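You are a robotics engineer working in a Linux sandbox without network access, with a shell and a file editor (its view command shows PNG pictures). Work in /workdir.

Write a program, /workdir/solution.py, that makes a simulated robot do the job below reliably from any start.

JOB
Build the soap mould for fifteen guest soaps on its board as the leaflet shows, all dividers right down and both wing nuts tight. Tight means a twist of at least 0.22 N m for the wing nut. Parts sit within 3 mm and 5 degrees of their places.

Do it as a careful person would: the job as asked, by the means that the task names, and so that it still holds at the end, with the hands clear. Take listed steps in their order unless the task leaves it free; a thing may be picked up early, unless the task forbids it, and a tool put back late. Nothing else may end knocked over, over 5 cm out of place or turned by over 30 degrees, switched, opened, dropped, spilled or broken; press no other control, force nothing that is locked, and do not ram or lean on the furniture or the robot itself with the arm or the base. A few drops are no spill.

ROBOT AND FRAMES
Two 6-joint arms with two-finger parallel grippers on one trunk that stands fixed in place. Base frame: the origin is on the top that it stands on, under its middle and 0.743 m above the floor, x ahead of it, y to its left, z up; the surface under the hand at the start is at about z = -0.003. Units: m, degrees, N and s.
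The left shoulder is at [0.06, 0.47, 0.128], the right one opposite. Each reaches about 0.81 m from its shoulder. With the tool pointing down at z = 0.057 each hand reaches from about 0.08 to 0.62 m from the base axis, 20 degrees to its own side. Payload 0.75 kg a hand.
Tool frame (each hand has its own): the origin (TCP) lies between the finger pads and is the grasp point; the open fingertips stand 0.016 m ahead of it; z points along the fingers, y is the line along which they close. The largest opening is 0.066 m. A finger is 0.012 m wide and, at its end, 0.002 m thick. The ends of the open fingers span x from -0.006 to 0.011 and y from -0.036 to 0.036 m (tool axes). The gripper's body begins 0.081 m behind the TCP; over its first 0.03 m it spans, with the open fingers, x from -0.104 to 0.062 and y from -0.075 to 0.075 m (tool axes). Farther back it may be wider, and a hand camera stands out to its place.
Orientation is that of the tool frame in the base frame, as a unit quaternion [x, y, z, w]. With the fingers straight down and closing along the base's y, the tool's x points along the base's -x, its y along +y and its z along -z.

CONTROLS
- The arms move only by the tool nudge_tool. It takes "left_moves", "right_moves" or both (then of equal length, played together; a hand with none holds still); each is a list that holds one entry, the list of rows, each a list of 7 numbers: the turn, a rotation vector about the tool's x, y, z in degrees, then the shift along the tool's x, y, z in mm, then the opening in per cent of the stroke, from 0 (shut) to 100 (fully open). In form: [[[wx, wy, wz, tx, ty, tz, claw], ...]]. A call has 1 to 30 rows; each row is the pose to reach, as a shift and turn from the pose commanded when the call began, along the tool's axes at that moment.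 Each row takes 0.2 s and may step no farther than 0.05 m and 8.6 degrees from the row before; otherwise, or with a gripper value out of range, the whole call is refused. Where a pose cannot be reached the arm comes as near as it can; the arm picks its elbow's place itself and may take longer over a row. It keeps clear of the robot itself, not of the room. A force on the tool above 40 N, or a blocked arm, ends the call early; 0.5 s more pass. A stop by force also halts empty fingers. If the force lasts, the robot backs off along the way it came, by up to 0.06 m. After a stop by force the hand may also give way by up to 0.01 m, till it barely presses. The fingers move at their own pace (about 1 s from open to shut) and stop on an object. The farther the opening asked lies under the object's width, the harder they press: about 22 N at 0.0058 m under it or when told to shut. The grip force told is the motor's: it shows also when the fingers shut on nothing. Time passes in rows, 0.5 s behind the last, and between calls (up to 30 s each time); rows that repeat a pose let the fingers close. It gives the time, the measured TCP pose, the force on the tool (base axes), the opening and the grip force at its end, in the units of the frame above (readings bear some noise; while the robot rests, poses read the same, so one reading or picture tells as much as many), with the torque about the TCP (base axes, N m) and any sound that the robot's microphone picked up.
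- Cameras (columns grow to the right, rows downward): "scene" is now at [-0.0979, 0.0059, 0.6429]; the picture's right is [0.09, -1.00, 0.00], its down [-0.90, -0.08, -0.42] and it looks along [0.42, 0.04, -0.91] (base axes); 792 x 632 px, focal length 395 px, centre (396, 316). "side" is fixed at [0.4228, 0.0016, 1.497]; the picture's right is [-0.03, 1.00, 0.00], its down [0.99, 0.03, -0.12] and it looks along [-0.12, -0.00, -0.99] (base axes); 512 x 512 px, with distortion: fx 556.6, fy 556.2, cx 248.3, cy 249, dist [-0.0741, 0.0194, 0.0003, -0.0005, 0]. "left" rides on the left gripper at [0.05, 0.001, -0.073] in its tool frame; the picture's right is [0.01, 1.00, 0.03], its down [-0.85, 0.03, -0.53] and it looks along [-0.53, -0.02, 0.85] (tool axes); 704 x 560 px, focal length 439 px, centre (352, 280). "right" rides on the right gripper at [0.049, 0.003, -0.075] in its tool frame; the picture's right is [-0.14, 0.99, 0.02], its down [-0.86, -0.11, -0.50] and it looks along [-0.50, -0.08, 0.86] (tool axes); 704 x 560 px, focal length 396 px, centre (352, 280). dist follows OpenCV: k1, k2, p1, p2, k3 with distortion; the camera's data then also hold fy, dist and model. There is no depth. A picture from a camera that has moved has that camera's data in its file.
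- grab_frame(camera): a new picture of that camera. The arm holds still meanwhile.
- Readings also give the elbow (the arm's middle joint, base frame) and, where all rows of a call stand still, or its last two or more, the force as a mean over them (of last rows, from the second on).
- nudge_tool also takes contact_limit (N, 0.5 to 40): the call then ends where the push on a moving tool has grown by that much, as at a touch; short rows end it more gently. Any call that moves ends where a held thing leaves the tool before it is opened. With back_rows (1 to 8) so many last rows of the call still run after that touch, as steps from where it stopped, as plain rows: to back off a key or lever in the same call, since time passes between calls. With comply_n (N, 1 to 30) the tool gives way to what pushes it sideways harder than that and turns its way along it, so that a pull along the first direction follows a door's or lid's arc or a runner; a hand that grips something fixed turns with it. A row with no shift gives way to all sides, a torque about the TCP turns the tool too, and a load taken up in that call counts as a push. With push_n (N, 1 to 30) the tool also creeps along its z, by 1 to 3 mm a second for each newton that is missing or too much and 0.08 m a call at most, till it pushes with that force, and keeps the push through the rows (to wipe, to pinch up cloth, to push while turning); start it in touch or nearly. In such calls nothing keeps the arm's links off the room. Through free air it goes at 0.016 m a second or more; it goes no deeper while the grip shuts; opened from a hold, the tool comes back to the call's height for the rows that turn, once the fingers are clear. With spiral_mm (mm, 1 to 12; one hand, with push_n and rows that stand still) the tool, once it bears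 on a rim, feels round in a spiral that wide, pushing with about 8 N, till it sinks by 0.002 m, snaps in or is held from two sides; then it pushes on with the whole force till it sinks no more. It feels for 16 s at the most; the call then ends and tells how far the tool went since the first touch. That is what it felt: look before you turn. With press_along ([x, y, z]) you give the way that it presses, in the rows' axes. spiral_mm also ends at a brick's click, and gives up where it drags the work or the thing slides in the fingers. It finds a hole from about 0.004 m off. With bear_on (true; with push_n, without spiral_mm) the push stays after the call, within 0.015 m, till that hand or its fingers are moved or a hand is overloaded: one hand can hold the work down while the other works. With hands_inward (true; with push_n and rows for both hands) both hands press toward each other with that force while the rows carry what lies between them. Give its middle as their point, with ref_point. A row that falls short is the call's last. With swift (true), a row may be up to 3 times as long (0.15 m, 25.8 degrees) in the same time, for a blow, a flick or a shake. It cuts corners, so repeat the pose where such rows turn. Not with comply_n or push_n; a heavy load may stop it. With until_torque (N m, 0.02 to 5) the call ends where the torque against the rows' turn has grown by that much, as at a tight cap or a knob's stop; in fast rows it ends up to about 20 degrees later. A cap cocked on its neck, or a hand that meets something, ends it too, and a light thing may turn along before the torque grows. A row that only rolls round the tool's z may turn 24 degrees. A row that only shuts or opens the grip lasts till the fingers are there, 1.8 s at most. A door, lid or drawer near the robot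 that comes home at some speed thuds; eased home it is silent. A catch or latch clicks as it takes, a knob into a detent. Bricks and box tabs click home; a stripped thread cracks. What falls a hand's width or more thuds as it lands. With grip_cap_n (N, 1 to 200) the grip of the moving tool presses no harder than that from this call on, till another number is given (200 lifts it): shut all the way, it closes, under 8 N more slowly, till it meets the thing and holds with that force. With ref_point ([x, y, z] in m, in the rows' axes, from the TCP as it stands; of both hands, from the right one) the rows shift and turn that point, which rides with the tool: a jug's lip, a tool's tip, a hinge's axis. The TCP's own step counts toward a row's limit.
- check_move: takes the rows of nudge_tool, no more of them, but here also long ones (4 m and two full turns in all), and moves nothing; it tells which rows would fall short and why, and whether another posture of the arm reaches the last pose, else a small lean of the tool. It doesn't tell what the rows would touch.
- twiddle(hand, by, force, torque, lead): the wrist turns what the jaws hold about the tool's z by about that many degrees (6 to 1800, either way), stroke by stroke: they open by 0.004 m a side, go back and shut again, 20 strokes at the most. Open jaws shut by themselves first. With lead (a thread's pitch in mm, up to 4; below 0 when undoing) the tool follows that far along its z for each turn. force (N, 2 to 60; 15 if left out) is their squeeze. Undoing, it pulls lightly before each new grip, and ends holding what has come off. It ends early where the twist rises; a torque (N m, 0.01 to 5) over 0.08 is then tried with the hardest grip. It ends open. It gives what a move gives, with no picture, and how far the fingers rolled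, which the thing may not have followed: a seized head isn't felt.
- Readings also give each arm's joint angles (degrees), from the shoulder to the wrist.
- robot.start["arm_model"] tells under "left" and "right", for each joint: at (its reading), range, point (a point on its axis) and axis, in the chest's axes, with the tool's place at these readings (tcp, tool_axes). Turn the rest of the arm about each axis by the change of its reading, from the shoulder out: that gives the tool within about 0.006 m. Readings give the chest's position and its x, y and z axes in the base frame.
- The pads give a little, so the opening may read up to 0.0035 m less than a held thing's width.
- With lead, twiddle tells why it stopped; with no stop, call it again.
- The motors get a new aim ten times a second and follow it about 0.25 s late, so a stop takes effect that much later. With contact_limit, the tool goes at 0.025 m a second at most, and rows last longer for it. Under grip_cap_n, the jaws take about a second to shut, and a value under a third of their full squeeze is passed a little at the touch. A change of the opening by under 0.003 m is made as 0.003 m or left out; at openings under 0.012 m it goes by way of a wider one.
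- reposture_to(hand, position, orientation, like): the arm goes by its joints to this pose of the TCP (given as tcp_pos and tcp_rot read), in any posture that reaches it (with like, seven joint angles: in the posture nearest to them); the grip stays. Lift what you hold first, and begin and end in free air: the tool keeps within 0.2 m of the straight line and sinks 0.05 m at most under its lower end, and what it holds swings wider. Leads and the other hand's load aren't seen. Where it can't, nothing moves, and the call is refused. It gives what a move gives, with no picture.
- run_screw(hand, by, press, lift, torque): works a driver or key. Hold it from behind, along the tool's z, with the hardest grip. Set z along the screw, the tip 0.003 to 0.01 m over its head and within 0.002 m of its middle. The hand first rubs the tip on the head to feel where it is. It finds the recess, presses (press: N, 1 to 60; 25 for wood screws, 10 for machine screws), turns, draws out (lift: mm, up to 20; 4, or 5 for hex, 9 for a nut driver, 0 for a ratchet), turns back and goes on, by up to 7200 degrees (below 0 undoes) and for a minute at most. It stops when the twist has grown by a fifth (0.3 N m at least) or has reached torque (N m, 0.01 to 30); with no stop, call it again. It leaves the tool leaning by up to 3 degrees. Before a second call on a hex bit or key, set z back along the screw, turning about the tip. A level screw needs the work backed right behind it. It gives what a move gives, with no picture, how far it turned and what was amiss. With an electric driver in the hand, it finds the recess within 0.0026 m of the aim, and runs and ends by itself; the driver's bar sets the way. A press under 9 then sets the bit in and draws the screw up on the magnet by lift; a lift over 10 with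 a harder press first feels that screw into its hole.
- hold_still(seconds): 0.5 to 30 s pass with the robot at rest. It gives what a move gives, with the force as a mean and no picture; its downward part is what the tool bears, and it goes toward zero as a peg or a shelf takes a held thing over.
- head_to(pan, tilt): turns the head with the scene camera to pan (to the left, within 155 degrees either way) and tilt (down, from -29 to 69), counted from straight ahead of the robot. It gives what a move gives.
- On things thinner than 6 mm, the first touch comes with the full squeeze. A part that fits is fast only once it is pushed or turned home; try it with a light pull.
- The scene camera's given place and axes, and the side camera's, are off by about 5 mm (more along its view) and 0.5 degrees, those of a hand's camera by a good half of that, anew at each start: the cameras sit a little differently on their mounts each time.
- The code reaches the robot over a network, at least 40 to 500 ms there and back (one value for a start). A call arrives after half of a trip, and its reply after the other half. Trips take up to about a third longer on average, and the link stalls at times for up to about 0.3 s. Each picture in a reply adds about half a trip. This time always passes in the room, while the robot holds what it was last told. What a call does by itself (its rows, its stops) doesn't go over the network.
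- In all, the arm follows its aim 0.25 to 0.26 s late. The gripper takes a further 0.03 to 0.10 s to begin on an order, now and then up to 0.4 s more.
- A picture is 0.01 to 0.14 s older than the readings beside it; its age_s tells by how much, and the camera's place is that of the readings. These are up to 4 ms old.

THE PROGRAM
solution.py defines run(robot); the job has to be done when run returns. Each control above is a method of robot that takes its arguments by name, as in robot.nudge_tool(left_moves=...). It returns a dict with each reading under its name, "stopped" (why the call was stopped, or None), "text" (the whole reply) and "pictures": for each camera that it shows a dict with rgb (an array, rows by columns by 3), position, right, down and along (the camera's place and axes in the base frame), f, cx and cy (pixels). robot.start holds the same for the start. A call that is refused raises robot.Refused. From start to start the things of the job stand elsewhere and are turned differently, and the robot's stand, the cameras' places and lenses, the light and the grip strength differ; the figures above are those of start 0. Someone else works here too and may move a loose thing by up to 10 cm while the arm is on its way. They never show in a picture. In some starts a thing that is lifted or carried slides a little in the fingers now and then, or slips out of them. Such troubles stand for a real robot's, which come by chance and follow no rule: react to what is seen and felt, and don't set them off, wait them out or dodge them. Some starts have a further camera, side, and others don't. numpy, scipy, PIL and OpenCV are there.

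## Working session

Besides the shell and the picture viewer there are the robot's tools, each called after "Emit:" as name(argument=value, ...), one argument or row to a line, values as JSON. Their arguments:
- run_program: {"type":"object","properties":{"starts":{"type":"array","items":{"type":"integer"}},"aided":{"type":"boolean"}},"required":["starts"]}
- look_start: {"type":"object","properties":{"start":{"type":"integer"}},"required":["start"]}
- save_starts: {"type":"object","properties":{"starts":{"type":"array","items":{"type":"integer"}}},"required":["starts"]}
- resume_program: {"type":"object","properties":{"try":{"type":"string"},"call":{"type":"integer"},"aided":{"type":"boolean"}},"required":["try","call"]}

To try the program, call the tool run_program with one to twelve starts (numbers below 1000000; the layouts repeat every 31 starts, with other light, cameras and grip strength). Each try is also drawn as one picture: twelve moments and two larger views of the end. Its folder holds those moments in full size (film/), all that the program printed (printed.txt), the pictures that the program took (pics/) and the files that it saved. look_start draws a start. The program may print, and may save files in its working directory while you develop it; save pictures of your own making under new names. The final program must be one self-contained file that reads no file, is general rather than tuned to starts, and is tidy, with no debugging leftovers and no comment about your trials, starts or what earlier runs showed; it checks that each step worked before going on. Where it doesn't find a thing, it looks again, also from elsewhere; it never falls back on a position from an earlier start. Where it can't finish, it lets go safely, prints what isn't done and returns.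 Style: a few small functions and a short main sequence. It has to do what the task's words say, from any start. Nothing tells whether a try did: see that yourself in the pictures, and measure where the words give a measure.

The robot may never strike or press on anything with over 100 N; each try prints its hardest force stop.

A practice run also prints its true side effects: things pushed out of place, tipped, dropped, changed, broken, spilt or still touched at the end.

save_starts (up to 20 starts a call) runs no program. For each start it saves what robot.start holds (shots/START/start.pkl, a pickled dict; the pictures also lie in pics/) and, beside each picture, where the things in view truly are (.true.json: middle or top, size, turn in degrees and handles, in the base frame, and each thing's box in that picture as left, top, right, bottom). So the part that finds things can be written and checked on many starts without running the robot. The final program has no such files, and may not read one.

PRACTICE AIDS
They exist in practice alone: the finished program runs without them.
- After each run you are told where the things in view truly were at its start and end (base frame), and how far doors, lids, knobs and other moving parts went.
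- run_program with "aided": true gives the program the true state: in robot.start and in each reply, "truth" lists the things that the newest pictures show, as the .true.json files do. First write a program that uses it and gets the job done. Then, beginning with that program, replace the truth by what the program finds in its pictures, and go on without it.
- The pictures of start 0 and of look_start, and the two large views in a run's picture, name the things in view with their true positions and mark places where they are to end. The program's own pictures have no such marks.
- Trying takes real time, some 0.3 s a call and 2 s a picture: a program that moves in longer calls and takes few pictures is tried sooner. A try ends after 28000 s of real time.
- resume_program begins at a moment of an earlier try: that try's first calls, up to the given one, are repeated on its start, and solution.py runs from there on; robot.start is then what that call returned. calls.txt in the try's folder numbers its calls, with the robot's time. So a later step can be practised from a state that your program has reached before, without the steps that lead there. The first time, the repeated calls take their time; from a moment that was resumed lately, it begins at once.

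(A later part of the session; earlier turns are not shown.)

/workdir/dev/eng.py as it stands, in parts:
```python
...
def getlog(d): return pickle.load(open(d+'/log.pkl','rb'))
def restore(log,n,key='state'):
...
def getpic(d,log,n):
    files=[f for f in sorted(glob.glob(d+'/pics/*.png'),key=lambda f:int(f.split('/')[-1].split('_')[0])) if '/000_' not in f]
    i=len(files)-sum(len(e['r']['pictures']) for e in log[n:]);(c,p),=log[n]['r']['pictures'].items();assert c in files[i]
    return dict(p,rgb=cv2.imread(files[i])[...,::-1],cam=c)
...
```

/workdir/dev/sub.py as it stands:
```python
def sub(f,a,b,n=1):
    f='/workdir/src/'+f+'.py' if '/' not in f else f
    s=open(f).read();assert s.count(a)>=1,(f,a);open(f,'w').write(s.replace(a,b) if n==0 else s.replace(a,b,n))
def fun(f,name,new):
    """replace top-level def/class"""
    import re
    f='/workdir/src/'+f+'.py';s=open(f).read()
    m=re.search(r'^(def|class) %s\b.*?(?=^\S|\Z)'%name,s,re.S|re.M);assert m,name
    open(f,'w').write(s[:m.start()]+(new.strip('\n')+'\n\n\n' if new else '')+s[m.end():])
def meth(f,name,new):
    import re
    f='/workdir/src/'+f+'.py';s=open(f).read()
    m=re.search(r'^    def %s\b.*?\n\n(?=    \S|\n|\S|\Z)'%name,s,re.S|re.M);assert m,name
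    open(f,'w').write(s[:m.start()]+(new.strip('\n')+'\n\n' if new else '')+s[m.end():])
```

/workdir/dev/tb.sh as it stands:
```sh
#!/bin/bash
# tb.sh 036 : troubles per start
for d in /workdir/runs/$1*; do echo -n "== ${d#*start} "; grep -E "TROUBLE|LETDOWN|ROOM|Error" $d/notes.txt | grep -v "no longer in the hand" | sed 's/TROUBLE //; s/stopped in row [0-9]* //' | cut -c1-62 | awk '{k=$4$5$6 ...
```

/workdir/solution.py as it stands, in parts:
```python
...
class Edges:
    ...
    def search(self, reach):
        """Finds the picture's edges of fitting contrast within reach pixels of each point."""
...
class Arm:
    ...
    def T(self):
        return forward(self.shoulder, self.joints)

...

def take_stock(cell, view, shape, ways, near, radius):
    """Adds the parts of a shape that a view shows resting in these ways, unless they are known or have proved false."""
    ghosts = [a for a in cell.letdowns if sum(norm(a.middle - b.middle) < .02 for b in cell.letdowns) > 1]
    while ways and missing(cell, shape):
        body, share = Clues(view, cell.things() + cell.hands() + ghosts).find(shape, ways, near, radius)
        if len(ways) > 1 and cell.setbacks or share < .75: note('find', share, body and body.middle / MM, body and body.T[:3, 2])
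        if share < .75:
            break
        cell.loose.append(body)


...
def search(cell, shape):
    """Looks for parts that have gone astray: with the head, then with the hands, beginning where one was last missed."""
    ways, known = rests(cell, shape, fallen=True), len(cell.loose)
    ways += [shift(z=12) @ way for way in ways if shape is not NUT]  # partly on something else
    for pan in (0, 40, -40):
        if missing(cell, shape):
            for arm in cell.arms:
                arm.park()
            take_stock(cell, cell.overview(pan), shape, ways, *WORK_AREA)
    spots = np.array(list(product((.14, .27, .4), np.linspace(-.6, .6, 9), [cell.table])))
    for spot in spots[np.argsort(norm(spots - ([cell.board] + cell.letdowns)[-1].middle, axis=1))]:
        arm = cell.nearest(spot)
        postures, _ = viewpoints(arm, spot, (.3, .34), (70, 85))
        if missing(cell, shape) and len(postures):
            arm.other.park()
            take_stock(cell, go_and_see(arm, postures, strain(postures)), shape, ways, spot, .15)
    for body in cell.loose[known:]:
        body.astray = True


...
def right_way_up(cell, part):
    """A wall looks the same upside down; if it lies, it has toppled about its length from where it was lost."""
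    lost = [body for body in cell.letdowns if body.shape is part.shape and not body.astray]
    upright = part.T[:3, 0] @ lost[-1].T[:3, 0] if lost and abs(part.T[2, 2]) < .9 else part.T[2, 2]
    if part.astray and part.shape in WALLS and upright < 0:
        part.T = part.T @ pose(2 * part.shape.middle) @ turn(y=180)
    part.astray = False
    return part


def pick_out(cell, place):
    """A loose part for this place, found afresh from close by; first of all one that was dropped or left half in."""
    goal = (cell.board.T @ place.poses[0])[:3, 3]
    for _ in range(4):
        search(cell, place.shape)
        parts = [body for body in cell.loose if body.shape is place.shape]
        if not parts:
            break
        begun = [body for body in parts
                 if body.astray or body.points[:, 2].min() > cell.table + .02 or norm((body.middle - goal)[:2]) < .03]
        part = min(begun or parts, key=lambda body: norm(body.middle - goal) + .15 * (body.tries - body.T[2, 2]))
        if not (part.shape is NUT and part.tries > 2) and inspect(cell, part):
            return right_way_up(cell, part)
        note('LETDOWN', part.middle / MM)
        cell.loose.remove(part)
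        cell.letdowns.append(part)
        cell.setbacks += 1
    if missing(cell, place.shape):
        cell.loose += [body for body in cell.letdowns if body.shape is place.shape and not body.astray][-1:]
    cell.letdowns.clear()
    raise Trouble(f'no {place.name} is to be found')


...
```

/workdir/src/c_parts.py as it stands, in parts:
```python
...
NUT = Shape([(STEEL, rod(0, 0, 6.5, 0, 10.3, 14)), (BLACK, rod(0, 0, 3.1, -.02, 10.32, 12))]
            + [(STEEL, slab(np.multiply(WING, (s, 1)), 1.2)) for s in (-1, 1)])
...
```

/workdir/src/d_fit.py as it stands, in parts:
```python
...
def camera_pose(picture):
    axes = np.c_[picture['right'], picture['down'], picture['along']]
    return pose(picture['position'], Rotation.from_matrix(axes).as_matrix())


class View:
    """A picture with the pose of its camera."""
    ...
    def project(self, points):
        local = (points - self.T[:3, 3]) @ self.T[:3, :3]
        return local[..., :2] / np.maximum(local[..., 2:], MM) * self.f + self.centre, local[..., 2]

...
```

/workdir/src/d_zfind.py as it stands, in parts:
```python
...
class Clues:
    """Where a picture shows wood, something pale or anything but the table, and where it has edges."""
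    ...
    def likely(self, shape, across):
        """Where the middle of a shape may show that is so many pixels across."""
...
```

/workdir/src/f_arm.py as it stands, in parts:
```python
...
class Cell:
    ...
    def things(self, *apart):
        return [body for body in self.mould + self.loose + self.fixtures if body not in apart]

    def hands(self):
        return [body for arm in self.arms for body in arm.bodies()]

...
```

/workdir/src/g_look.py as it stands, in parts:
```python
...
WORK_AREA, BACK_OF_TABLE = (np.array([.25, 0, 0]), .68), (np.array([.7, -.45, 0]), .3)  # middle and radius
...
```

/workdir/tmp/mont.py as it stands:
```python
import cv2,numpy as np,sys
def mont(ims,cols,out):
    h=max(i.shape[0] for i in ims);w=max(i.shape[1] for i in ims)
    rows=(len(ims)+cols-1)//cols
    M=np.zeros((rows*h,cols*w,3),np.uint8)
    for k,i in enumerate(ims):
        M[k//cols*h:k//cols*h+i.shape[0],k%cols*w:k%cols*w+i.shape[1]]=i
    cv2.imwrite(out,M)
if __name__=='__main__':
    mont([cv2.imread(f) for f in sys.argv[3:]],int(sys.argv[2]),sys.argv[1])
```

Emit:
run_program(
  starts=[1073,1104,1023,1025,1031,1035,1013,1026,1029,1021,1022,1012],
)

```text
start 1073: the program ran to its end; ended at 2959 s after 1590 calls; force stops 0; side effects: none; picture: runs/055_start1073/film.png
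truly, at the start (base frame, m): long wall middle [0.312, 0.259, 0.017], turned -9.0 degrees; end wall middle [0.467, -0.022, 0.017], turned -73.0 degrees; long wall middle [0.443, 0.277, 0.017], turned -21.0 degrees; end wall middle [0.433, -0.147, 0.017], turned -15.0 degrees; long divider middle [0.292, -0.192, 0.025], turned -9.0 degrees; long divider middle [0.263, -0.223, 0.025], turned -10.0 degrees; short divider middle [0.281, -0.263, 0.025], turned -9.0 degrees; short divider middle [0.275, -0.299, 0.025], turned -9.0 degrees; short divider middle [0.269, -0.334, 0.025], turned -9.0 degrees; short divider middle [0.263, -0.37, 0.025], turned -9.0 degrees; clamp bar middle [0.469, 0.353, 0.005], turned -100.0 degrees; clamp bar middle [0.541, 0.514, 0.005], turned 43.0 degrees; wing nut middle [0.184, 0.398, 0.002], turned -167.0 degrees; wing nut middle [0.325, 0.413, 0.002], turned 25.0 degrees; leaflet middle [0.63, -0.102, 0.128], turned -101.0 degrees; cornflower jar middle [0.566, -0.441, 0.051], turned -147.0 degrees
truly, at the end (base frame, m): long wall middle [0.369, 0.024, 0.033], turned -99.0 degrees; end wall middle [0.322, 0.145, 0.033], turned -9.0 degrees; long wall middle [0.239, 0.045, 0.033], turned 81.0 degrees; end wall middle [0.287, -0.076, 0.033], turned 171.0 degrees; long divider middle [0.324, 0.032, 0.037], turned -99.0 degrees; long divider middle [0.285, 0.038, 0.037], turned 81.0 degrees; short divider middle [0.314, 0.099, 0.037], turned -9.0 degrees; short divider middle [0.308, 0.056, 0.037], turned 171.0 degrees; short divider middle [0.301, 0.014, 0.037], turned 170.0 degrees; short divider middle [0.294, -0.029, 0.037], turned 171.0 degrees; clamp bar middle [0.284, -0.092, 0.057], turned 80.0 degrees; clamp bar middle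 [0.324, 0.16, 0.057], turned 81.0 degrees; wing nut middle [0.283, -0.091, 0.078], turned -63.0 degrees; wing nut middle [0.324, 0.159, 0.078], turned -47.0 degrees; cornflower jar middle [0.566, -0.441, 0.051], turned -147.0 degrees; soap flake jar middle [0.594, -0.566, 0.051], turned -174.0 degrees
The mould is built and both wing nuts are tight.

start 1104: the program ran to its end; ended at 3179 s after 1525 calls; force stops 0; side effects: none; picture: runs/055_start1104/film.png
truly, at the start (base frame, m): long wall middle [0.312, 0.259, 0.017], turned -9.0 degrees; end wall middle [0.467, -0.022, 0.017], turned -73.0 degrees; long wall middle [0.443, 0.277, 0.017], turned -21.0 degrees; end wall middle [0.433, -0.147, 0.017], turned -15.0 degrees; long divider middle [0.292, -0.192, 0.024], turned -9.0 degrees; long divider middle [0.263, -0.223, 0.024], turned -10.0 degrees; short divider middle [0.281, -0.263, 0.024], turned -9.0 degrees; short divider middle [0.275, -0.299, 0.024], turned -9.0 degrees; short divider middle [0.269, -0.334, 0.024], turned -9.0 degrees; short divider middle [0.263, -0.37, 0.024], turned -9.0 degrees; clamp bar middle [0.469, 0.353, 0.005], turned -100.0 degrees; clamp bar middle [0.541, 0.514, 0.005], turned 43.0 degrees; wing nut middle [0.184, 0.398, 0.001], turned -167.0 degrees; wing nut middle [0.325, 0.413, 0.001], turned 25.0 degrees; leaflet middle [0.63, -0.102, 0.127], turned -101.0 degrees; cornflower jar middle [0.566, -0.441, 0.051], turned -147.0 degrees
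truly, at the end (base frame, m): long wall middle [0.369, 0.024, 0.033], turned -99.0 degrees; end wall middle [0.322, 0.145, 0.033], turned -9.0 degrees; long wall middle [0.239, 0.045, 0.033], turned 81.0 degrees; end wall middle [0.287, -0.076, 0.033], turned 171.0 degrees; long divider middle [0.324, 0.032, 0.036], turned -99.0 degrees; long divider middle [0.285, 0.038, 0.036], turned 81.0 degrees; short divider middle [0.314, 0.099, 0.036], turned 171.0 degrees; short divider middle [0.308, 0.057, 0.036], turned 171.0 degrees; short divider middle [0.301, 0.014, 0.036], turned 171.0 degrees; short divider middle [0.294, -0.028, 0.036], turned -9.0 degrees; clamp bar middle [0.284, -0.092, 0.057], turned 81.0 degrees; clamp bar middle [0.324, 0.16, 0.057], turned 81.0 degrees; wing nut middle [0.283, -0.091, 0.077], turned -52.0 degrees; wing nut middle [0.324, 0.159, 0.077], turned -42.0 degrees; cornflower jar middle [0.566, -0.441, 0.051], turned -147.0 degrees; soap flake jar middle [0.594, -0.567, 0.051], turned -174.0 degrees
The mould is built and both wing nuts are tight.

start 1023: the program ran to its end; ended at 2787 s after 1652 calls; force stops 0; side effects: none; picture: runs/055_start1023/film.png
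truly, at the start (base frame, m): long wall middle [0.265, 0.217, 0.015], turned -2.0 degrees; end wall middle [0.42, 0.001, 0.015], turned 78.0 degrees; long wall middle [0.339, 0.278, 0.015], turned 10.0 degrees; end wall middle [0.413, -0.164, 0.015], turned 31.0 degrees; long divider middle [0.316, -0.226, 0.023], turned 1.0 degrees; long divider middle [0.316, -0.262, 0.023], turned 1.0 degrees; short divider middle [0.317, -0.298, 0.023], turned 1.0 degrees; short divider middle [0.318, -0.334, 0.023], turned 1.0 degrees; short divider middle [0.318, -0.37, 0.023], turned 1.0 degrees; short divider middle [0.319, -0.406, 0.023], turned 1.0 degrees; clamp bar middle [0.364, 0.357, 0.003], turned 95.0 degrees; clamp bar middle [0.308, 0.469, 0.003], turned 76.0 degrees; wing nut middle [0.111, 0.342, 0.0], turned -139.0 degrees; wing nut middle [0.186, 0.316, 0.0], turned 96.0 degrees; leaflet middle [0.618, 0.03, 0.126], turned -85.0 degrees; cornflower jar middle [0.603, -0.378, 0.049], turned -115.0 degrees
truly, at the end (base frame, m): long wall middle [0.353, -0.001, 0.031], turned -89.0 degrees; end wall middle [0.285, 0.11, 0.031], turned 1.0 degrees; long wall middle [0.22, -0.003, 0.031], turned 91.0 degrees; end wall middle [0.289, -0.114, 0.031], turned -179.0 degrees; long divider middle [0.306, -0.001, 0.035], turned 91.0 degrees; long divider middle [0.267, -0.002, 0.035], turned -89.0 degrees; short divider middle [0.286, 0.063, 0.035], turned 0.0 degrees; short divider middle [0.286, 0.02, 0.035], turned 0.0 degrees; short divider middle [0.287, -0.023, 0.035], turned -179.0 degrees; short divider middle [0.288, -0.066, 0.035], turned 1.0 degrees; clamp bar middle [0.289, -0.129, 0.055], turned 91.0 degrees; clamp bar middle [0.284, 0.126, 0.055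], turned -89.0 degrees; wing nut middle [0.284, 0.125, 0.076], turned -39.0 degrees; wing nut middle [0.289, -0.129, 0.076], turned 138.0 degrees; cornflower jar middle [0.603, -0.378, 0.049], turned -115.0 degrees
The mould is built and both wing nuts are tight.

start 1025: the program ran to its end; ended at 3477 s after 1835 calls; force stops 0; side effects: none; picture: runs/055_start1025/film.png
truly, at the start (base frame, m): long wall middle [0.389, 0.291, 0.013], turned -18.0 degrees; end wall middle [0.435, 0.091, 0.013], turned 130.0 degrees; long wall middle [0.438, 0.379, 0.013], turned -5.0 degrees; end wall middle [0.449, -0.057, 0.013], turned 14.0 degrees; long divider middle [0.317, -0.122, 0.021], turned -2.0 degrees; long divider middle [0.316, -0.158, 0.021], turned -2.0 degrees; short divider middle [0.315, -0.194, 0.021], turned -2.0 degrees; short divider middle [0.314, -0.23, 0.021], turned -2.0 degrees; short divider middle [0.313, -0.266, 0.021], turned -2.0 degrees; short divider middle [0.312, -0.302, 0.021], turned -2.0 degrees; clamp bar middle [0.405, 0.426, 0.001], turned -91.0 degrees; clamp bar middle [0.437, 0.547, 0.001], turned -5.0 degrees; wing nut middle [0.196, 0.5, -0.003], turned 35.0 degrees; wing nut middle [0.181, 0.554, -0.003], turned -29.0 degrees; leaflet middle [0.638, 0.092, 0.123], turned -91.0 degrees; cornflower jar middle [0.64, -0.301, 0.047], turned -124.0 degrees
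truly, at the end (base frame, m): long wall middle [0.364, 0.102, 0.029], turned -92.0 degrees; end wall middle [0.301, 0.216, 0.029], turned -2.0 degrees; long wall middle [0.232, 0.106, 0.029], turned 88.0 degrees; end wall middle [0.295, -0.008, 0.029], turned 178.0 degrees; long divider middle [0.318, 0.103, 0.033], turned -92.0 degrees; long divider middle [0.279, 0.105, 0.033], turned -92.0 degrees; short divider middle [0.3, 0.168, 0.033], turned 178.0 degrees; short divider middle [0.299, 0.125, 0.033], turned 178.0 degrees; short divider middle [0.297, 0.082, 0.033], turned -2.0 degrees; short divider middle [0.296, 0.039, 0.033], turned -2.0 degrees; clamp bar middle [0.294, -0.023, 0.053], turned 88.0 degrees; clamp bar middle [0.301, 0.231, 0.053], turned 88.0 degrees; wing nut middle [0.295, -0.023, 0.074], turned 165.0 degrees; wing nut middle [0.302, 0.23, 0.074], turned -37.0 degrees
Trying again: the part has not stayed down in its place.
Trying again: the part is no longer in the hand.
Trying again: the part is no longer in the hand.
Trying again: a pose was out of reach.
The mould is built and both wing nuts are tight.

start 1031: the program ran to its end; ended at 3238 s after 1700 calls; force stops 0; side effects: none; picture: runs/055_start1031/film.png
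truly, at the start (base frame, m): long wall middle [0.294, 0.273, 0.019], turned 13.0 degrees; end wall middle [0.441, 0.117, 0.019], turned -139.0 degrees; long wall middle [0.346, 0.348, 0.019], turned -176.0 degrees; end wall middle [0.462, -0.081, 0.019], turned 46.0 degrees; long divider middle [0.351, -0.163, 0.026], turned 8.0 degrees; long divider middle [0.356, -0.199, 0.026], turned 8.0 degrees; short divider middle [0.361, -0.235, 0.026], turned 8.0 degrees; short divider middle [0.371, -0.27, 0.026], turned 9.0 degrees; short divider middle [0.372, -0.306, 0.026], turned 8.0 degrees; short divider middle [0.377, -0.342, 0.026], turned 8.0 degrees; clamp bar middle [0.373, 0.412, 0.007], turned -69.0 degrees; clamp bar middle [0.297, 0.485, 0.007], turned -89.0 degrees; wing nut middle [0.098, 0.346, 0.003], turned 50.0 degrees; wing nut middle [0.25, 0.406, 0.003], turned 42.0 degrees; leaflet middle [0.625, 0.103, 0.129], turned -82.0 degrees
truly, at the end (base frame, m): long wall middle [0.361, 0.065, 0.035], turned -82.0 degrees; end wall middle [0.28, 0.167, 0.035], turned 8.0 degrees; long wall middle [0.229, 0.047, 0.035], turned 98.0 degrees; end wall middle [0.311, -0.055, 0.035], turned -172.0 degrees; long divider middle [0.315, 0.06, 0.038], turned 98.0 degrees; long divider middle [0.276, 0.054, 0.038], turned 98.0 degrees; short divider middle [0.286, 0.121, 0.038], turned 7.0 degrees; short divider middle [0.292, 0.078, 0.038], turned 8.0 degrees; short divider middle [0.298, 0.036, 0.038], turned -172.0 degrees; short divider middle [0.304, -0.007, 0.038], turned 8.0 degrees; clamp bar middle [0.313, -0.071, 0.059], turned 98.0 degrees; clamp bar middle [0.277, 0.182, 0.059], turned 98.0 degrees; wing nut middle [0.313, -0.07, 0.079],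 turned 154.0 degrees; wing nut middle [0.277, 0.181, 0.079], turned 152.0 degrees
Trying again: stopped in row 8 (left hand): the held thing left the tool; the commanded pose is now the measured one.
The mould is built and both wing nuts are tight.

start 1035: the program ran to its end; ended at 2930 s after 1629 calls; force stops 0; side effects: none; picture: runs/055_start1035/film.png
truly, at the start (base frame, m): long wall middle [0.304, 0.228, 0.016], turned 12.0 degrees; end wall middle [0.418, 0.086, 0.016], turned 97.0 degrees; long wall middle [0.325, 0.297, 0.016], turned 7.0 degrees; end wall middle [0.482, -0.096, 0.016], turned 71.0 degrees; long divider middle [0.384, -0.204, 0.023], turned 8.0 degrees; long divider middle [0.389, -0.24, 0.023], turned 8.0 degrees; short divider middle [0.394, -0.275, 0.023], turned 8.0 degrees; short divider middle [0.399, -0.311, 0.023], turned 8.0 degrees; short divider middle [0.405, -0.346, 0.023], turned 8.0 degrees; short divider middle [0.41, -0.382, 0.023], turned 8.0 degrees; clamp bar middle [0.303, 0.354, 0.004], turned -85.0 degrees; clamp bar middle [0.322, 0.472, 0.004], turned 61.0 degrees; wing nut middle [0.059, 0.241, 0.0], turned -13.0 degrees; wing nut middle [0.069, 0.338, 0.0], turned 102.0 degrees; leaflet middle [0.684, -0.012, 0.126], turned -81.0 degrees
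truly, at the end (base frame, m): long wall middle [0.392, 0.025, 0.032], turned -82.0 degrees; end wall middle [0.31, 0.126, 0.032], turned 8.0 degrees; long wall middle [0.261, 0.006, 0.032], turned 98.0 degrees; end wall middle [0.343, -0.095, 0.032], turned -172.0 degrees; long divider middle [0.346, 0.019, 0.035], turned 98.0 degrees; long divider middle [0.308, 0.013, 0.035], turned -82.0 degrees; short divider middle [0.317, 0.08, 0.035], turned 9.0 degrees; short divider middle [0.324, 0.037, 0.035], turned 8.0 degrees; short divider middle [0.33, -0.006, 0.035], turned 8.0 degrees; short divider middle [0.336, -0.048, 0.035], turned 8.0 degrees; clamp bar middle [0.345, -0.111, 0.056], turned -82.0 degrees; clamp bar middle [0.309, 0.14, 0.056], turned -81.0 degrees; wing nut middle [0.345, -0.111, 0.077], turned -24.0 degrees; wing nut middle [0.308, 0.141, 0.077], turned -89.0 degrees
Trying again: the part has not stayed down in its place.
Trying again: the part is no longer in the hand.
Trying again: the part is no longer in the hand.
The mould is built and both wing nuts are tight.

start 1013: the program ran to its end; ended at 2787 s after 1624 calls; force stops 0; side effects: none; picture: runs/055_start1013/film.png
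truly, at the start (base frame, m): long wall middle [0.227, 0.249, 0.017], turned 6.0 degrees; end wall middle [0.387, 0.114, 0.017], turned -97.0 degrees; long wall middle [0.35, 0.322, 0.017], turned -168.0 degrees; end wall middle [0.433, 0.147, 0.017], turned -78.0 degrees; long divider middle [0.329, -0.195, 0.025], turned 6.0 degrees; long divider middle [0.329, -0.231, 0.025], turned 6.0 degrees; short divider middle [0.333, -0.266, 0.025], turned 6.0 degrees; short divider middle [0.337, -0.302, 0.025], turned 6.0 degrees; short divider middle [0.341, -0.338, 0.025], turned 6.0 degrees; short divider middle [0.345, -0.374, 0.025], turned 6.0 degrees; clamp bar middle [0.416, 0.395, 0.005], turned 106.0 degrees; clamp bar middle [0.261, 0.505, 0.005], turned 19.0 degrees; wing nut middle [0.062, 0.337, 0.002], turned 5.0 degrees; wing nut middle [0.196, 0.373, 0.002], turned 47.0 degrees; leaflet middle [0.597, 0.089, 0.127], turned -82.0 degrees
truly, at the end (base frame, m): long wall middle [0.341, 0.033, 0.033], turned -84.0 degrees; end wall middle [0.263, 0.138, 0.033], turned 6.0 degrees; long wall middle [0.209, 0.019, 0.033], turned 96.0 degrees; end wall middle [0.287, -0.085, 0.033], turned -174.0 degrees; long divider middle [0.294, 0.029, 0.037], turned -84.0 degrees; long divider middle [0.256, 0.024, 0.037], turned 96.0 degrees; short divider middle [0.268, 0.091, 0.037], turned 6.0 degrees; short divider middle [0.273, 0.048, 0.037], turned 6.0 degrees; short divider middle [0.277, 0.005, 0.037], turned 6.0 degrees; short divider middle [0.282, -0.038, 0.037], turned 6.0 degrees; clamp bar middle [0.289, -0.1, 0.057], turned 96.0 degrees; clamp bar middle [0.261, 0.152, 0.057], turned 96.0 degrees; wing nut middle [0.261, 0.152, 0.078], turned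 -28.0 degrees; wing nut middle [0.289, -0.1, 0.078], turned -36.0 degrees
The mould is built and both wing nuts are tight.

start 1026: the program ran to its end; ended at 2987 s after 1941 calls; force stops 0; side effects: none; picture: runs/055_start1026/film.png
truly, at the start (base frame, m): long wall middle [0.307, 0.252, 0.02], turned 9.0 degrees; end wall middle [0.134, -0.065, 0.02], turned -68.0 degrees; long wall middle [0.225, 0.29, 0.02], turned 12.0 degrees; end wall middle [0.413, 0.208, 0.02], turned -164.0 degrees; long divider middle [0.327, -0.21, 0.027], turned 9.0 degrees; long divider middle [0.333, -0.246, 0.027], turned 9.0 degrees; short divider middle [0.338, -0.281, 0.027], turned 9.0 degrees; short divider middle [0.344, -0.317, 0.027], turned 9.0 degrees; short divider middle [0.35, -0.352, 0.027], turned 9.0 degrees; short divider middle [0.355, -0.388, 0.027], turned 9.0 degrees; clamp bar middle [0.38, 0.385, 0.008], turned 115.0 degrees; clamp bar middle [0.322, 0.464, 0.008], turned -45.0 degrees; wing nut middle [0.163, 0.347, 0.008], turned -104.0 degrees; wing nut middle [0.041, 0.267, 0.004], turned -173.0 degrees; leaflet middle [0.574, -0.029, 0.13], turned -68.0 degrees
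truly, at the end (base frame, m): long wall middle [0.333, 0.018, 0.036], turned -81.0 degrees; end wall middle [0.285, -0.102, 0.036], turned -171.0 degrees; long wall middle [0.202, -0.002, 0.036], turned 99.0 degrees; end wall middle [0.25, 0.119, 0.036], turned 9.0 degrees; long divider middle [0.287, 0.012, 0.039], turned 99.0 degrees; long divider middle [0.248, 0.006, 0.039], turned -81.0 degrees; short divider middle [0.258, 0.072, 0.039], turned 9.0 degrees; short divider middle [0.264, 0.03, 0.039], turned 9.0 degrees; short divider middle [0.271, -0.012, 0.039], turned -171.0 degrees; short divider middle [0.278, -0.055, 0.039], turned -171.0 degrees; clamp bar middle [0.287, -0.117, 0.06], turned 99.0 degrees; clamp bar middle [0.247, 0.134, 0.06], turned 99.0 degrees; wing nut middle [0.287, -0.117, 0.08], turned 152.0 degrees; wing nut middle [0.247, 0.134, 0.08], turned -27.0 degrees
Trying again: the part has not stayed down in its place.
Trying again: the part is no longer in the hand.
Trying again: the part is no longer in the hand.
Trying again: no wing nut is to be found.
The mould is built and both wing nuts are tight.

start 1029: the program ran to its end; ended at 2736 s after 1813 calls; force stops 0; side effects: none; picture: runs/055_start1029/film.png
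truly, at the start (base frame, m): long wall middle [0.139, 0.164, 0.013], turned -97.0 degrees; end wall middle [0.413, 0.109, 0.013], turned 87.0 degrees; long wall middle [0.443, 0.312, 0.013], turned -11.0 degrees; end wall middle [0.425, -0.069, 0.013], turned -67.0 degrees; long divider middle [0.258, -0.191, 0.02], turned -11.0 degrees; long divider middle [0.251, -0.226, 0.02], turned -11.0 degrees; short divider middle [0.244, -0.261, 0.02], turned -11.0 degrees; short divider middle [0.238, -0.297, 0.02], turned -11.0 degrees; short divider middle [0.231, -0.332, 0.02], turned -11.0 degrees; short divider middle [0.22, -0.368, 0.02], turned -11.0 degrees; clamp bar middle [0.365, 0.203, 0.001], turned 88.0 degrees; clamp bar middle [0.464, 0.462, 0.001], turned 95.0 degrees; wing nut middle [0.301, 0.41, -0.003], turned -106.0 degrees; wing nut middle [0.213, 0.411, -0.003], turned -5.0 degrees; leaflet middle [0.616, -0.022, 0.123], turned -100.0 degrees; cornflower jar middle [0.496, -0.443, 0.047], turned -81.0 degrees
truly, at the end (base frame, m): long wall middle [0.34, 0.023, 0.029], turned -101.0 degrees; end wall middle [0.297, 0.145, 0.029], turned -10.0 degrees; long wall middle [0.21, 0.047, 0.029], turned 79.0 degrees; end wall middle [0.255, -0.075, 0.029], turned 169.0 degrees; long divider middle [0.295, 0.032, 0.032], turned 79.0 degrees; long divider middle [0.257, 0.039, 0.032], turned 79.0 degrees; short divider middle [0.288, 0.099, 0.032], turned -10.0 degrees; short divider middle [0.28, 0.057, 0.032], turned -10.0 degrees; short divider middle [0.272, 0.014, 0.032], turned -11.0 degrees; short divider middle [0.264, -0.028, 0.032], turned -11.0 degrees; clamp bar middle [0.252, -0.09, 0.053], turned -101.0 degrees; clamp bar middle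 [0.299, 0.16, 0.053], turned 79.0 degrees; wing nut middle [0.299, 0.16, 0.073], turned 117.0 degrees; wing nut middle [0.252, -0.09, 0.073], turned -50.0 degrees; cornflower jar middle [0.496, -0.443, 0.047], turned -81.0 degrees; soap flake jar middle [0.558, -0.564, 0.047], turned -103.0 degrees
The mould is built and both wing nuts are tight.

start 1021: the program ran to its end; ended at 2785 s after 1621 calls; force stops 0; side effects: none; picture: runs/055_start1021/film.png
truly, at the start (base frame, m): long wall middle [0.351, 0.224, 0.017], turned -6.0 degrees; end wall middle [0.442, 0.018, 0.017], turned 66.0 degrees; long wall middle [0.375, 0.263, 0.017], turned -7.0 degrees; end wall middle [0.379, -0.171, 0.017], turned 177.0 degrees; long divider middle [0.297, -0.221, 0.024], turned -8.0 degrees; long divider middle [0.293, -0.257, 0.024], turned -8.0 degrees; short divider middle [0.288, -0.292, 0.024], turned -8.0 degrees; short divider middle [0.283, -0.328, 0.024], turned -8.0 degrees; short divider middle [0.278, -0.364, 0.024], turned -8.0 degrees; short divider middle [0.273, -0.399, 0.024], turned -8.0 degrees; clamp bar middle [0.492, 0.298, 0.005], turned -98.0 degrees; clamp bar middle [0.4, 0.523, 0.005], turned -151.0 degrees; wing nut middle [0.31, 0.362, 0.001], turned -25.0 degrees; wing nut middle [0.184, 0.351, 0.001], turned -149.0 degrees; leaflet middle [0.64, -0.025, 0.127], turned -101.0 degrees; cornflower jar middle [0.553, -0.485, 0.051], turned -106.0 degrees
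truly, at the end (base frame, m): long wall middle [0.369, -0.004, 0.033], turned -98.0 degrees; end wall middle [0.318, 0.117, 0.033], turned -8.0 degrees; long wall middle [0.238, 0.014, 0.033], turned 82.0 degrees; end wall middle [0.289, -0.106, 0.033], turned 172.0 degrees; long divider middle [0.323, 0.004, 0.036], turned 82.0 degrees; long divider middle [0.284, 0.009, 0.036], turned 82.0 degrees; short divider middle [0.312, 0.07, 0.036], turned -8.0 degrees; short divider middle [0.306, 0.027, 0.036], turned -8.0 degrees; short divider middle [0.301, -0.015, 0.036], turned -8.0 degrees; short divider middle [0.295, -0.058, 0.036], turned -8.0 degrees; clamp bar middle [0.286, -0.121, 0.057], turned -98.0 degrees; clamp bar middle [0.321, 0.131, 0.057], turned -97.0 degrees; wing nut middle [0.32, 0.131, 0.077], turned -45.0 degrees; wing nut middle [0.286, -0.121, 0.077], turned 137.0 degrees; cornflower jar middle [0.553, -0.485, 0.051], turned -106.0 degrees; soap flake jar middle [0.614, -0.572, 0.051], turned -91.0 degrees
Trying again: the part has not stayed down in its place.
Trying again: the part is no longer in the hand.
Trying again: the part is no longer in the hand.
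The mould is built and both wing nuts are tight.

start 1022: the program ran to its end; ended at 2965 s after 1799 calls; force stops 0; side effects: none; picture: runs/055_start1022/film.png
truly, at the start (base frame, m): long wall middle [0.332, 0.226, 0.015], turned -7.0 degrees; end wall middle [0.408, 0.078, 0.015], turned 124.0 degrees; long wall middle [0.335, 0.275, 0.015], turned -10.0 degrees; end wall middle [0.359, -0.142, 0.015], turned 74.0 degrees; long divider middle [0.263, -0.237, 0.023], turned -7.0 degrees; long divider middle [0.259, -0.273, 0.023], turned -7.0 degrees; short divider middle [0.255, -0.308, 0.023], turned -7.0 degrees; short divider middle [0.251, -0.344, 0.023], turned -7.0 degrees; short divider middle [0.247, -0.38, 0.023], turned -7.0 degrees; short divider middle [0.242, -0.416, 0.023], turned -7.0 degrees; clamp bar middle [0.302, 0.177, 0.003], turned 81.0 degrees; clamp bar middle [0.349, 0.395, 0.003], turned -78.0 degrees; wing nut middle [0.138, 0.307, 0.0], turned 152.0 degrees; wing nut middle [0.379, 0.322, 0.0], turned -7.0 degrees; leaflet middle [0.56, -0.156, 0.126], turned -106.0 degrees; cornflower jar middle [0.515, -0.485, 0.049], turned -135.0 degrees
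truly, at the end (base frame, m): long wall middle [0.33, -0.018, 0.031], turned -97.0 degrees; end wall middle [0.277, 0.101, 0.031], turned -7.0 degrees; long wall middle [0.199, -0.002, 0.031], turned 83.0 degrees; end wall middle [0.251, -0.122, 0.031], turned 173.0 degrees; long divider middle [0.284, -0.012, 0.035], turned 83.0 degrees; long divider middle [0.245, -0.008, 0.035], turned -97.0 degrees; short divider middle [0.272, 0.054, 0.035], turned 173.0 degrees; short divider middle [0.267, 0.012, 0.035], turned -7.0 degrees; short divider middle [0.262, -0.031, 0.035], turned 173.0 degrees; short divider middle [0.257, -0.074, 0.035], turned -7.0 degrees; clamp bar middle [0.25, -0.136, 0.055], turned -97.0 degrees; clamp bar middle [0.279, 0.116, 0.055], turned 84.0 degrees; wing nut middle [0.249, -0.137, 0.076], turned -62.0 degrees; wing nut middle [0.279, 0.116, 0.076], turned 145.0 degrees; cornflower jar middle [0.515, -0.485, 0.049], turned -135.0 degrees; soap flake jar middle [0.587, -0.59, 0.049], turned -122.0 degrees
The mould is built and both wing nuts are tight.

start 1012: the program ran to its end; ended at 2661 s after 1505 calls; force stops 0; side effects: none; picture: runs/055_start1012/film.png
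truly, at the start (base frame, m): long wall middle [0.353, 0.237, 0.016], turned 174.0 degrees; end wall middle [0.416, 0.143, 0.016], turned -73.0 degrees; long wall middle [0.034, 0.158, 0.016], turned 25.0 degrees; end wall middle [0.429, -0.046, 0.016], turned 52.0 degrees; long divider middle [0.311, -0.206, 0.024], turned 2.0 degrees; long divider middle [0.306, -0.242, 0.024], turned 3.0 degrees; short divider middle [0.308, -0.278, 0.024], turned 3.0 degrees; short divider middle [0.31, -0.314, 0.024], turned 3.0 degrees; short divider middle [0.312, -0.35, 0.024], turned 3.0 degrees; short divider middle [0.313, -0.386, 0.024], turned 3.0 degrees; clamp bar middle [0.398, 0.321, 0.004], turned 63.0 degrees; clamp bar middle [0.429, 0.452, 0.004], turned 95.0 degrees; wing nut middle [0.321, 0.418, 0.001], turned 125.0 degrees; wing nut middle [0.242, 0.488, 0.001], turned 93.0 degrees; leaflet middle [0.601, -0.013, 0.126], turned -89.0 degrees
truly, at the end (base frame, m): long wall middle [0.335, 0.021, 0.032], turned -87.0 degrees; end wall middle [0.264, 0.13, 0.032], turned 2.0 degrees; long wall middle [0.203, 0.015, 0.032], turned 93.0 degrees; end wall middle [0.275, -0.094, 0.032], turned -178.0 degrees; long divider middle [0.289, 0.019, 0.036], turned 93.0 degrees; long divider middle [0.25, 0.017, 0.036], turned -87.0 degrees; short divider middle [0.266, 0.083, 0.036], turned 3.0 degrees; short divider middle [0.268, 0.04, 0.036], turned 3.0 degrees; short divider middle [0.27, -0.003, 0.036], turned -177.0 degrees; short divider middle [0.273, -0.046, 0.036], turned 2.0 degrees; clamp bar middle [0.275, -0.109, 0.056], turned 93.0 degrees; clamp bar middle [0.263, 0.144, 0.056], turned -87.0 degrees; wing nut middle [0.275, -0.109, 0.077],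 turned -30.0 degrees; wing nut middle [0.263, 0.144, 0.077], turned -32.0 degrees
The mould is built and both wing nuts are tight.
```

```bash
cd /workdir; dev/tb.sh 055; grep -h -B1 "has not stayed" runs/055*/notes.txt | grep LEFT | cut -c1-220; sed -n '/DONE clamp bar/,$p' runs/055_start1026/notes.txt | cut -c1-110 | grep -v "find \(0\|\.[0-6]\)" | tail -n +4| head -50
```

```text
== 1012 
== 1013 
== 1021 446: insert 1 the part has not stayed down in its place;
== 1022 
== 1023 
== 1025 594: insert 1 the part has not stayed down in its place;1468: fetch 1 a pose was out of reach;
== 1026 617: insert 1 the part has not stayed down in its place;1177: LETDOWN [208.6 -153.4 22.1];1187: LETDOWN [409.6 -380.6 16.3];1233: LETDOWN [342.3 63.0 23.8];1242: LETDOWN [409.5 -380.2 16.2];1242: fetch 1 no wing nut is to be found;
== 1029 
== 1031 181: fetch 1 (left hand): the held thing left the tool; the co;
== 1035 59: ROOM [left [160.0 80.0 -9.0]];463: insert 1 the part has not stayed down in its place;
== 1073 
== 1104 
446: LEFT 43/4 30/8 17/6 6/7 0/13 0/22[-.37 .12] .92 [1.8 .71]
594: LEFT 40/11 30/8 21/9 10/8 3/16 2/26[.46 -.40] 3/18[.30 -.48] 3/23[.60 -.44] 3/21[.58 -.39] 3/23[.63 -.55] 4/17[.53 -1.3] .97 [3.1 3.1]
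617: LEFT 45/-4[-.71 .52] 39/10 32/5 22/11 3/12 1/0[-.51 .38] .92 [1.1 -.08]
463: LEFT 37/3 36/-5[.28 -.59] 28/4 25/-0 25/15[.52 3.5] 19/3 13/9 3/9 3/12[.27 -.20] 3/19[.36 -.04] 3/14[.18 .02] 3/20[.23 .21] .88 [3.4 2.8]
1167: DONE clamp bar
1177: best_fit .31 .71
1177: LETDOWN [208.6 -153.4 22.1]
1185: find .87 [409.6 -380.6 16.3] [.87 .17 -.45]
1187: best_fit .35 .70
1187: LETDOWN [409.6 -380.6 16.3]
1192: find .74 [207.9 -153.6 22.7] [.00 .00 1.0]
1230: find .78 [342.3 63.0 23.8] [.00 .00 -1.0]
1233: best_fit .51 .78
1233: LETDOWN [342.3 63.0 23.8]
1240: find .84 [409.5 -380.2 16.2] [.88 .16 -.45]
1242: best_fit .33 .70
1242: LETDOWN [409.5 -380.2 16.2]
1242: TROUBLE fetch 1 no wing nut is to be found
1247: find .95 [154.1 347.7 22.0] [.00 .00 1.0]
1470: PLAN wing nut [[left .00 15]] 14 [120.0 40.0 12.3]
1491: PLAN wing nut [[right -.00 0]] 14 [280.0 -110.9 92.2]
1530: LEFT -0/10 .91 [.22 .48]
1549: stroke 1 -.01 12.5 [-1.7 -1.0 7.7] 
1666: stroke 10 .04 11.9 [-2.0 -.68 5.1] 
1702: stroke 13 .04 12.5 [1.4 -3.3 4.8] [.00 .14 .12 .25 .28 .38 .37]
1706: DONE wing nut
1714: PLAN wing nut [[left .00 75]] 14 [240.0 240.0 12.3]
1733: PLAN wing nut [[left -.00 0]] 14 [239.5 139.8 92.2]
1766: LEFT no -0/5 .84 [.41 -.46]
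1782: stroke 1 .10 12.5 [.64 1.0 8.4] 
1899: stroke 10 .05 11.9 [.43 1.1 5.6] 
1935: stroke 13 .05 12.2 [-.30 1.7 6.8] [.01 .07 .17 .29 .29 .43]
1939: DONE wing nut
1941: wall 2844 cpu 320 clock 2987.2
```

```bash
cd /workdir/dev && cat > q9.py <<'E'
from eng import *
d='/workdir/runs/055_start1026';log=getlog(d);ims=[]
for m,e in enumerate(log[:1250]):
    if e['name']=='grab_frame' and e['kw']['camera']=='scene' and (m<10 or m>1167):
        c=restore(log,m,'after' if m<10 else 'state');p=getpic(d,log,m);v=View(p,camera_pose(p))
        cl=Clues(v,c.things()+c.hands());x,y=v.project(np.array([[.154,.3477,.022]]))[0][0].astype(int)
        pixel=v.pixel(WORK_AREA[0]);lk=cl.likely(NUT,2*NUT.radius/pixel)
        print(m,log[m-1]['kw'],x,y,'likely',lk[y,x],'top',cl.top[y,x],'odd',cl.odd[y-8:y+8,x-8:x+8].sum())
        if len(ims)<8 or m>1243:
            for im in (p['rgb'][...,::-1],np.uint8(np.dstack([cl.odd,lk,cl.top])*255)): ims.append(cv2.resize(im[y-35:y+35,x-35:x+35],None,fx=2,fy=2,interpolation=cv2.INTER_NEAREST))
mont(ims,10,'/workdir/tmp/m.png')
E
python3 q9.py
```

```text
4 {'pan': 0, 'tilt': 64} 236 336 likely False top True odd 4
1172 {'pan': 0, 'tilt': 64} 236 336 likely False top True odd 3
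1174 {'pan': 40, 'tilt': 64} 368 278 likely False top True odd 10
1181 {'pan': 0, 'tilt': 64} 236 336 likely False top True odd 1
1183 {'pan': 40, 'tilt': 64} 368 278 likely False top True odd 9
1185 {'pan': -40, 'tilt': 64} 130 493 likely False top True odd 7
1190 {'pan': 0, 'tilt': 64} 236 337 likely False top True odd 1
1192 {'pan': 40, 'tilt': 64} 368 278 likely False top True odd 9
1194 {'pan': -40, 'tilt': 64} 130 493 likely False top True odd 10
1236 {'pan': 0, 'tilt': 64} 237 336 likely False top True odd 2
1238 {'pan': 40, 'tilt': 64} 368 279 likely False top True odd 11
1240 {'pan': -40, 'tilt': 64} 130 493 likely False top True odd 5
1245 {'pan': 0, 'tilt': 64} 236 337 likely False top True odd 3
1247 {'pan': 40, 'tilt': 64} 368 279 likely True top True odd 14
```

View /workdir/tmp/m.png

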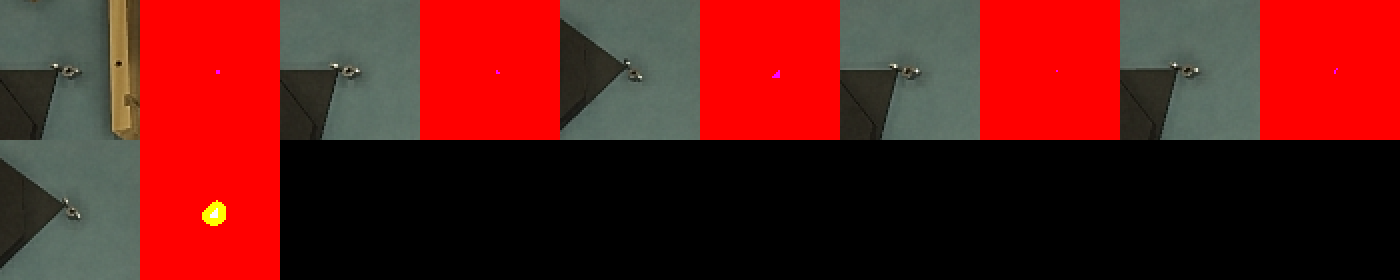

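```bash
cd /workdir/dev && cat > e9.py <<'E'
from sub import *
sub('g_look',"""    for _ in range(4):
        search(cell, place.shape)""","""    for _ in range(9):
        search(cell, place.shape)""")
sub('g_look',"""def take_stock(""","""def lost(cell, shape):
    \"\"\"Where the part of this shape that was last missed had been, as a list of one body or none.\"\"\"
    return [body for body in cell.letdowns if body.shape is shape and not body.astray][-1:]


def take_stock(""")
sub('g_look',"([cell.board] + cell.letdowns)[-1].middle","(lost(cell, shape) or cell.mould)[0].middle")
sub('g_look',"""    lost = [body for body in cell.letdowns if body.shape is part.shape and not body.astray]
    upright = part.T[:3, 0] @ lost[-1].T[:3, 0] if lost and abs""","""    before = lost(cell, part.shape)
    upright = part.T[:3, 0] @ before[0].T[:3, 0] if before and abs""")
sub('g_look',"cell.loose += [body for body in cell.letdowns if body.shape is place.shape and not body.astray][-1:]","cell.loose += lost(cell, place.shape)")
E
python3 e9.py; cd ..; python3 mkfinal.py; cp solution.py final2.py; grep -n "lost" solution.py; grep -n "open(\|pickle\|note\|dbg\|truth" solution.py
```

```text
1814 lines; over 130: []
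unused {'_', 'run', '__init__'}
undefined set()
908:def lost(cell, shape):
945:    for spot in spots[np.argsort(norm(spots - (lost(cell, shape) or cell.mould)[0].middle, axis=1))]:
1111:    """A wall looks the same upside down; if it lies, it has toppled about its length from where it was lost."""
1112:    before = lost(cell, part.shape)
1137:        cell.loose += lost(cell, place.shape)
```

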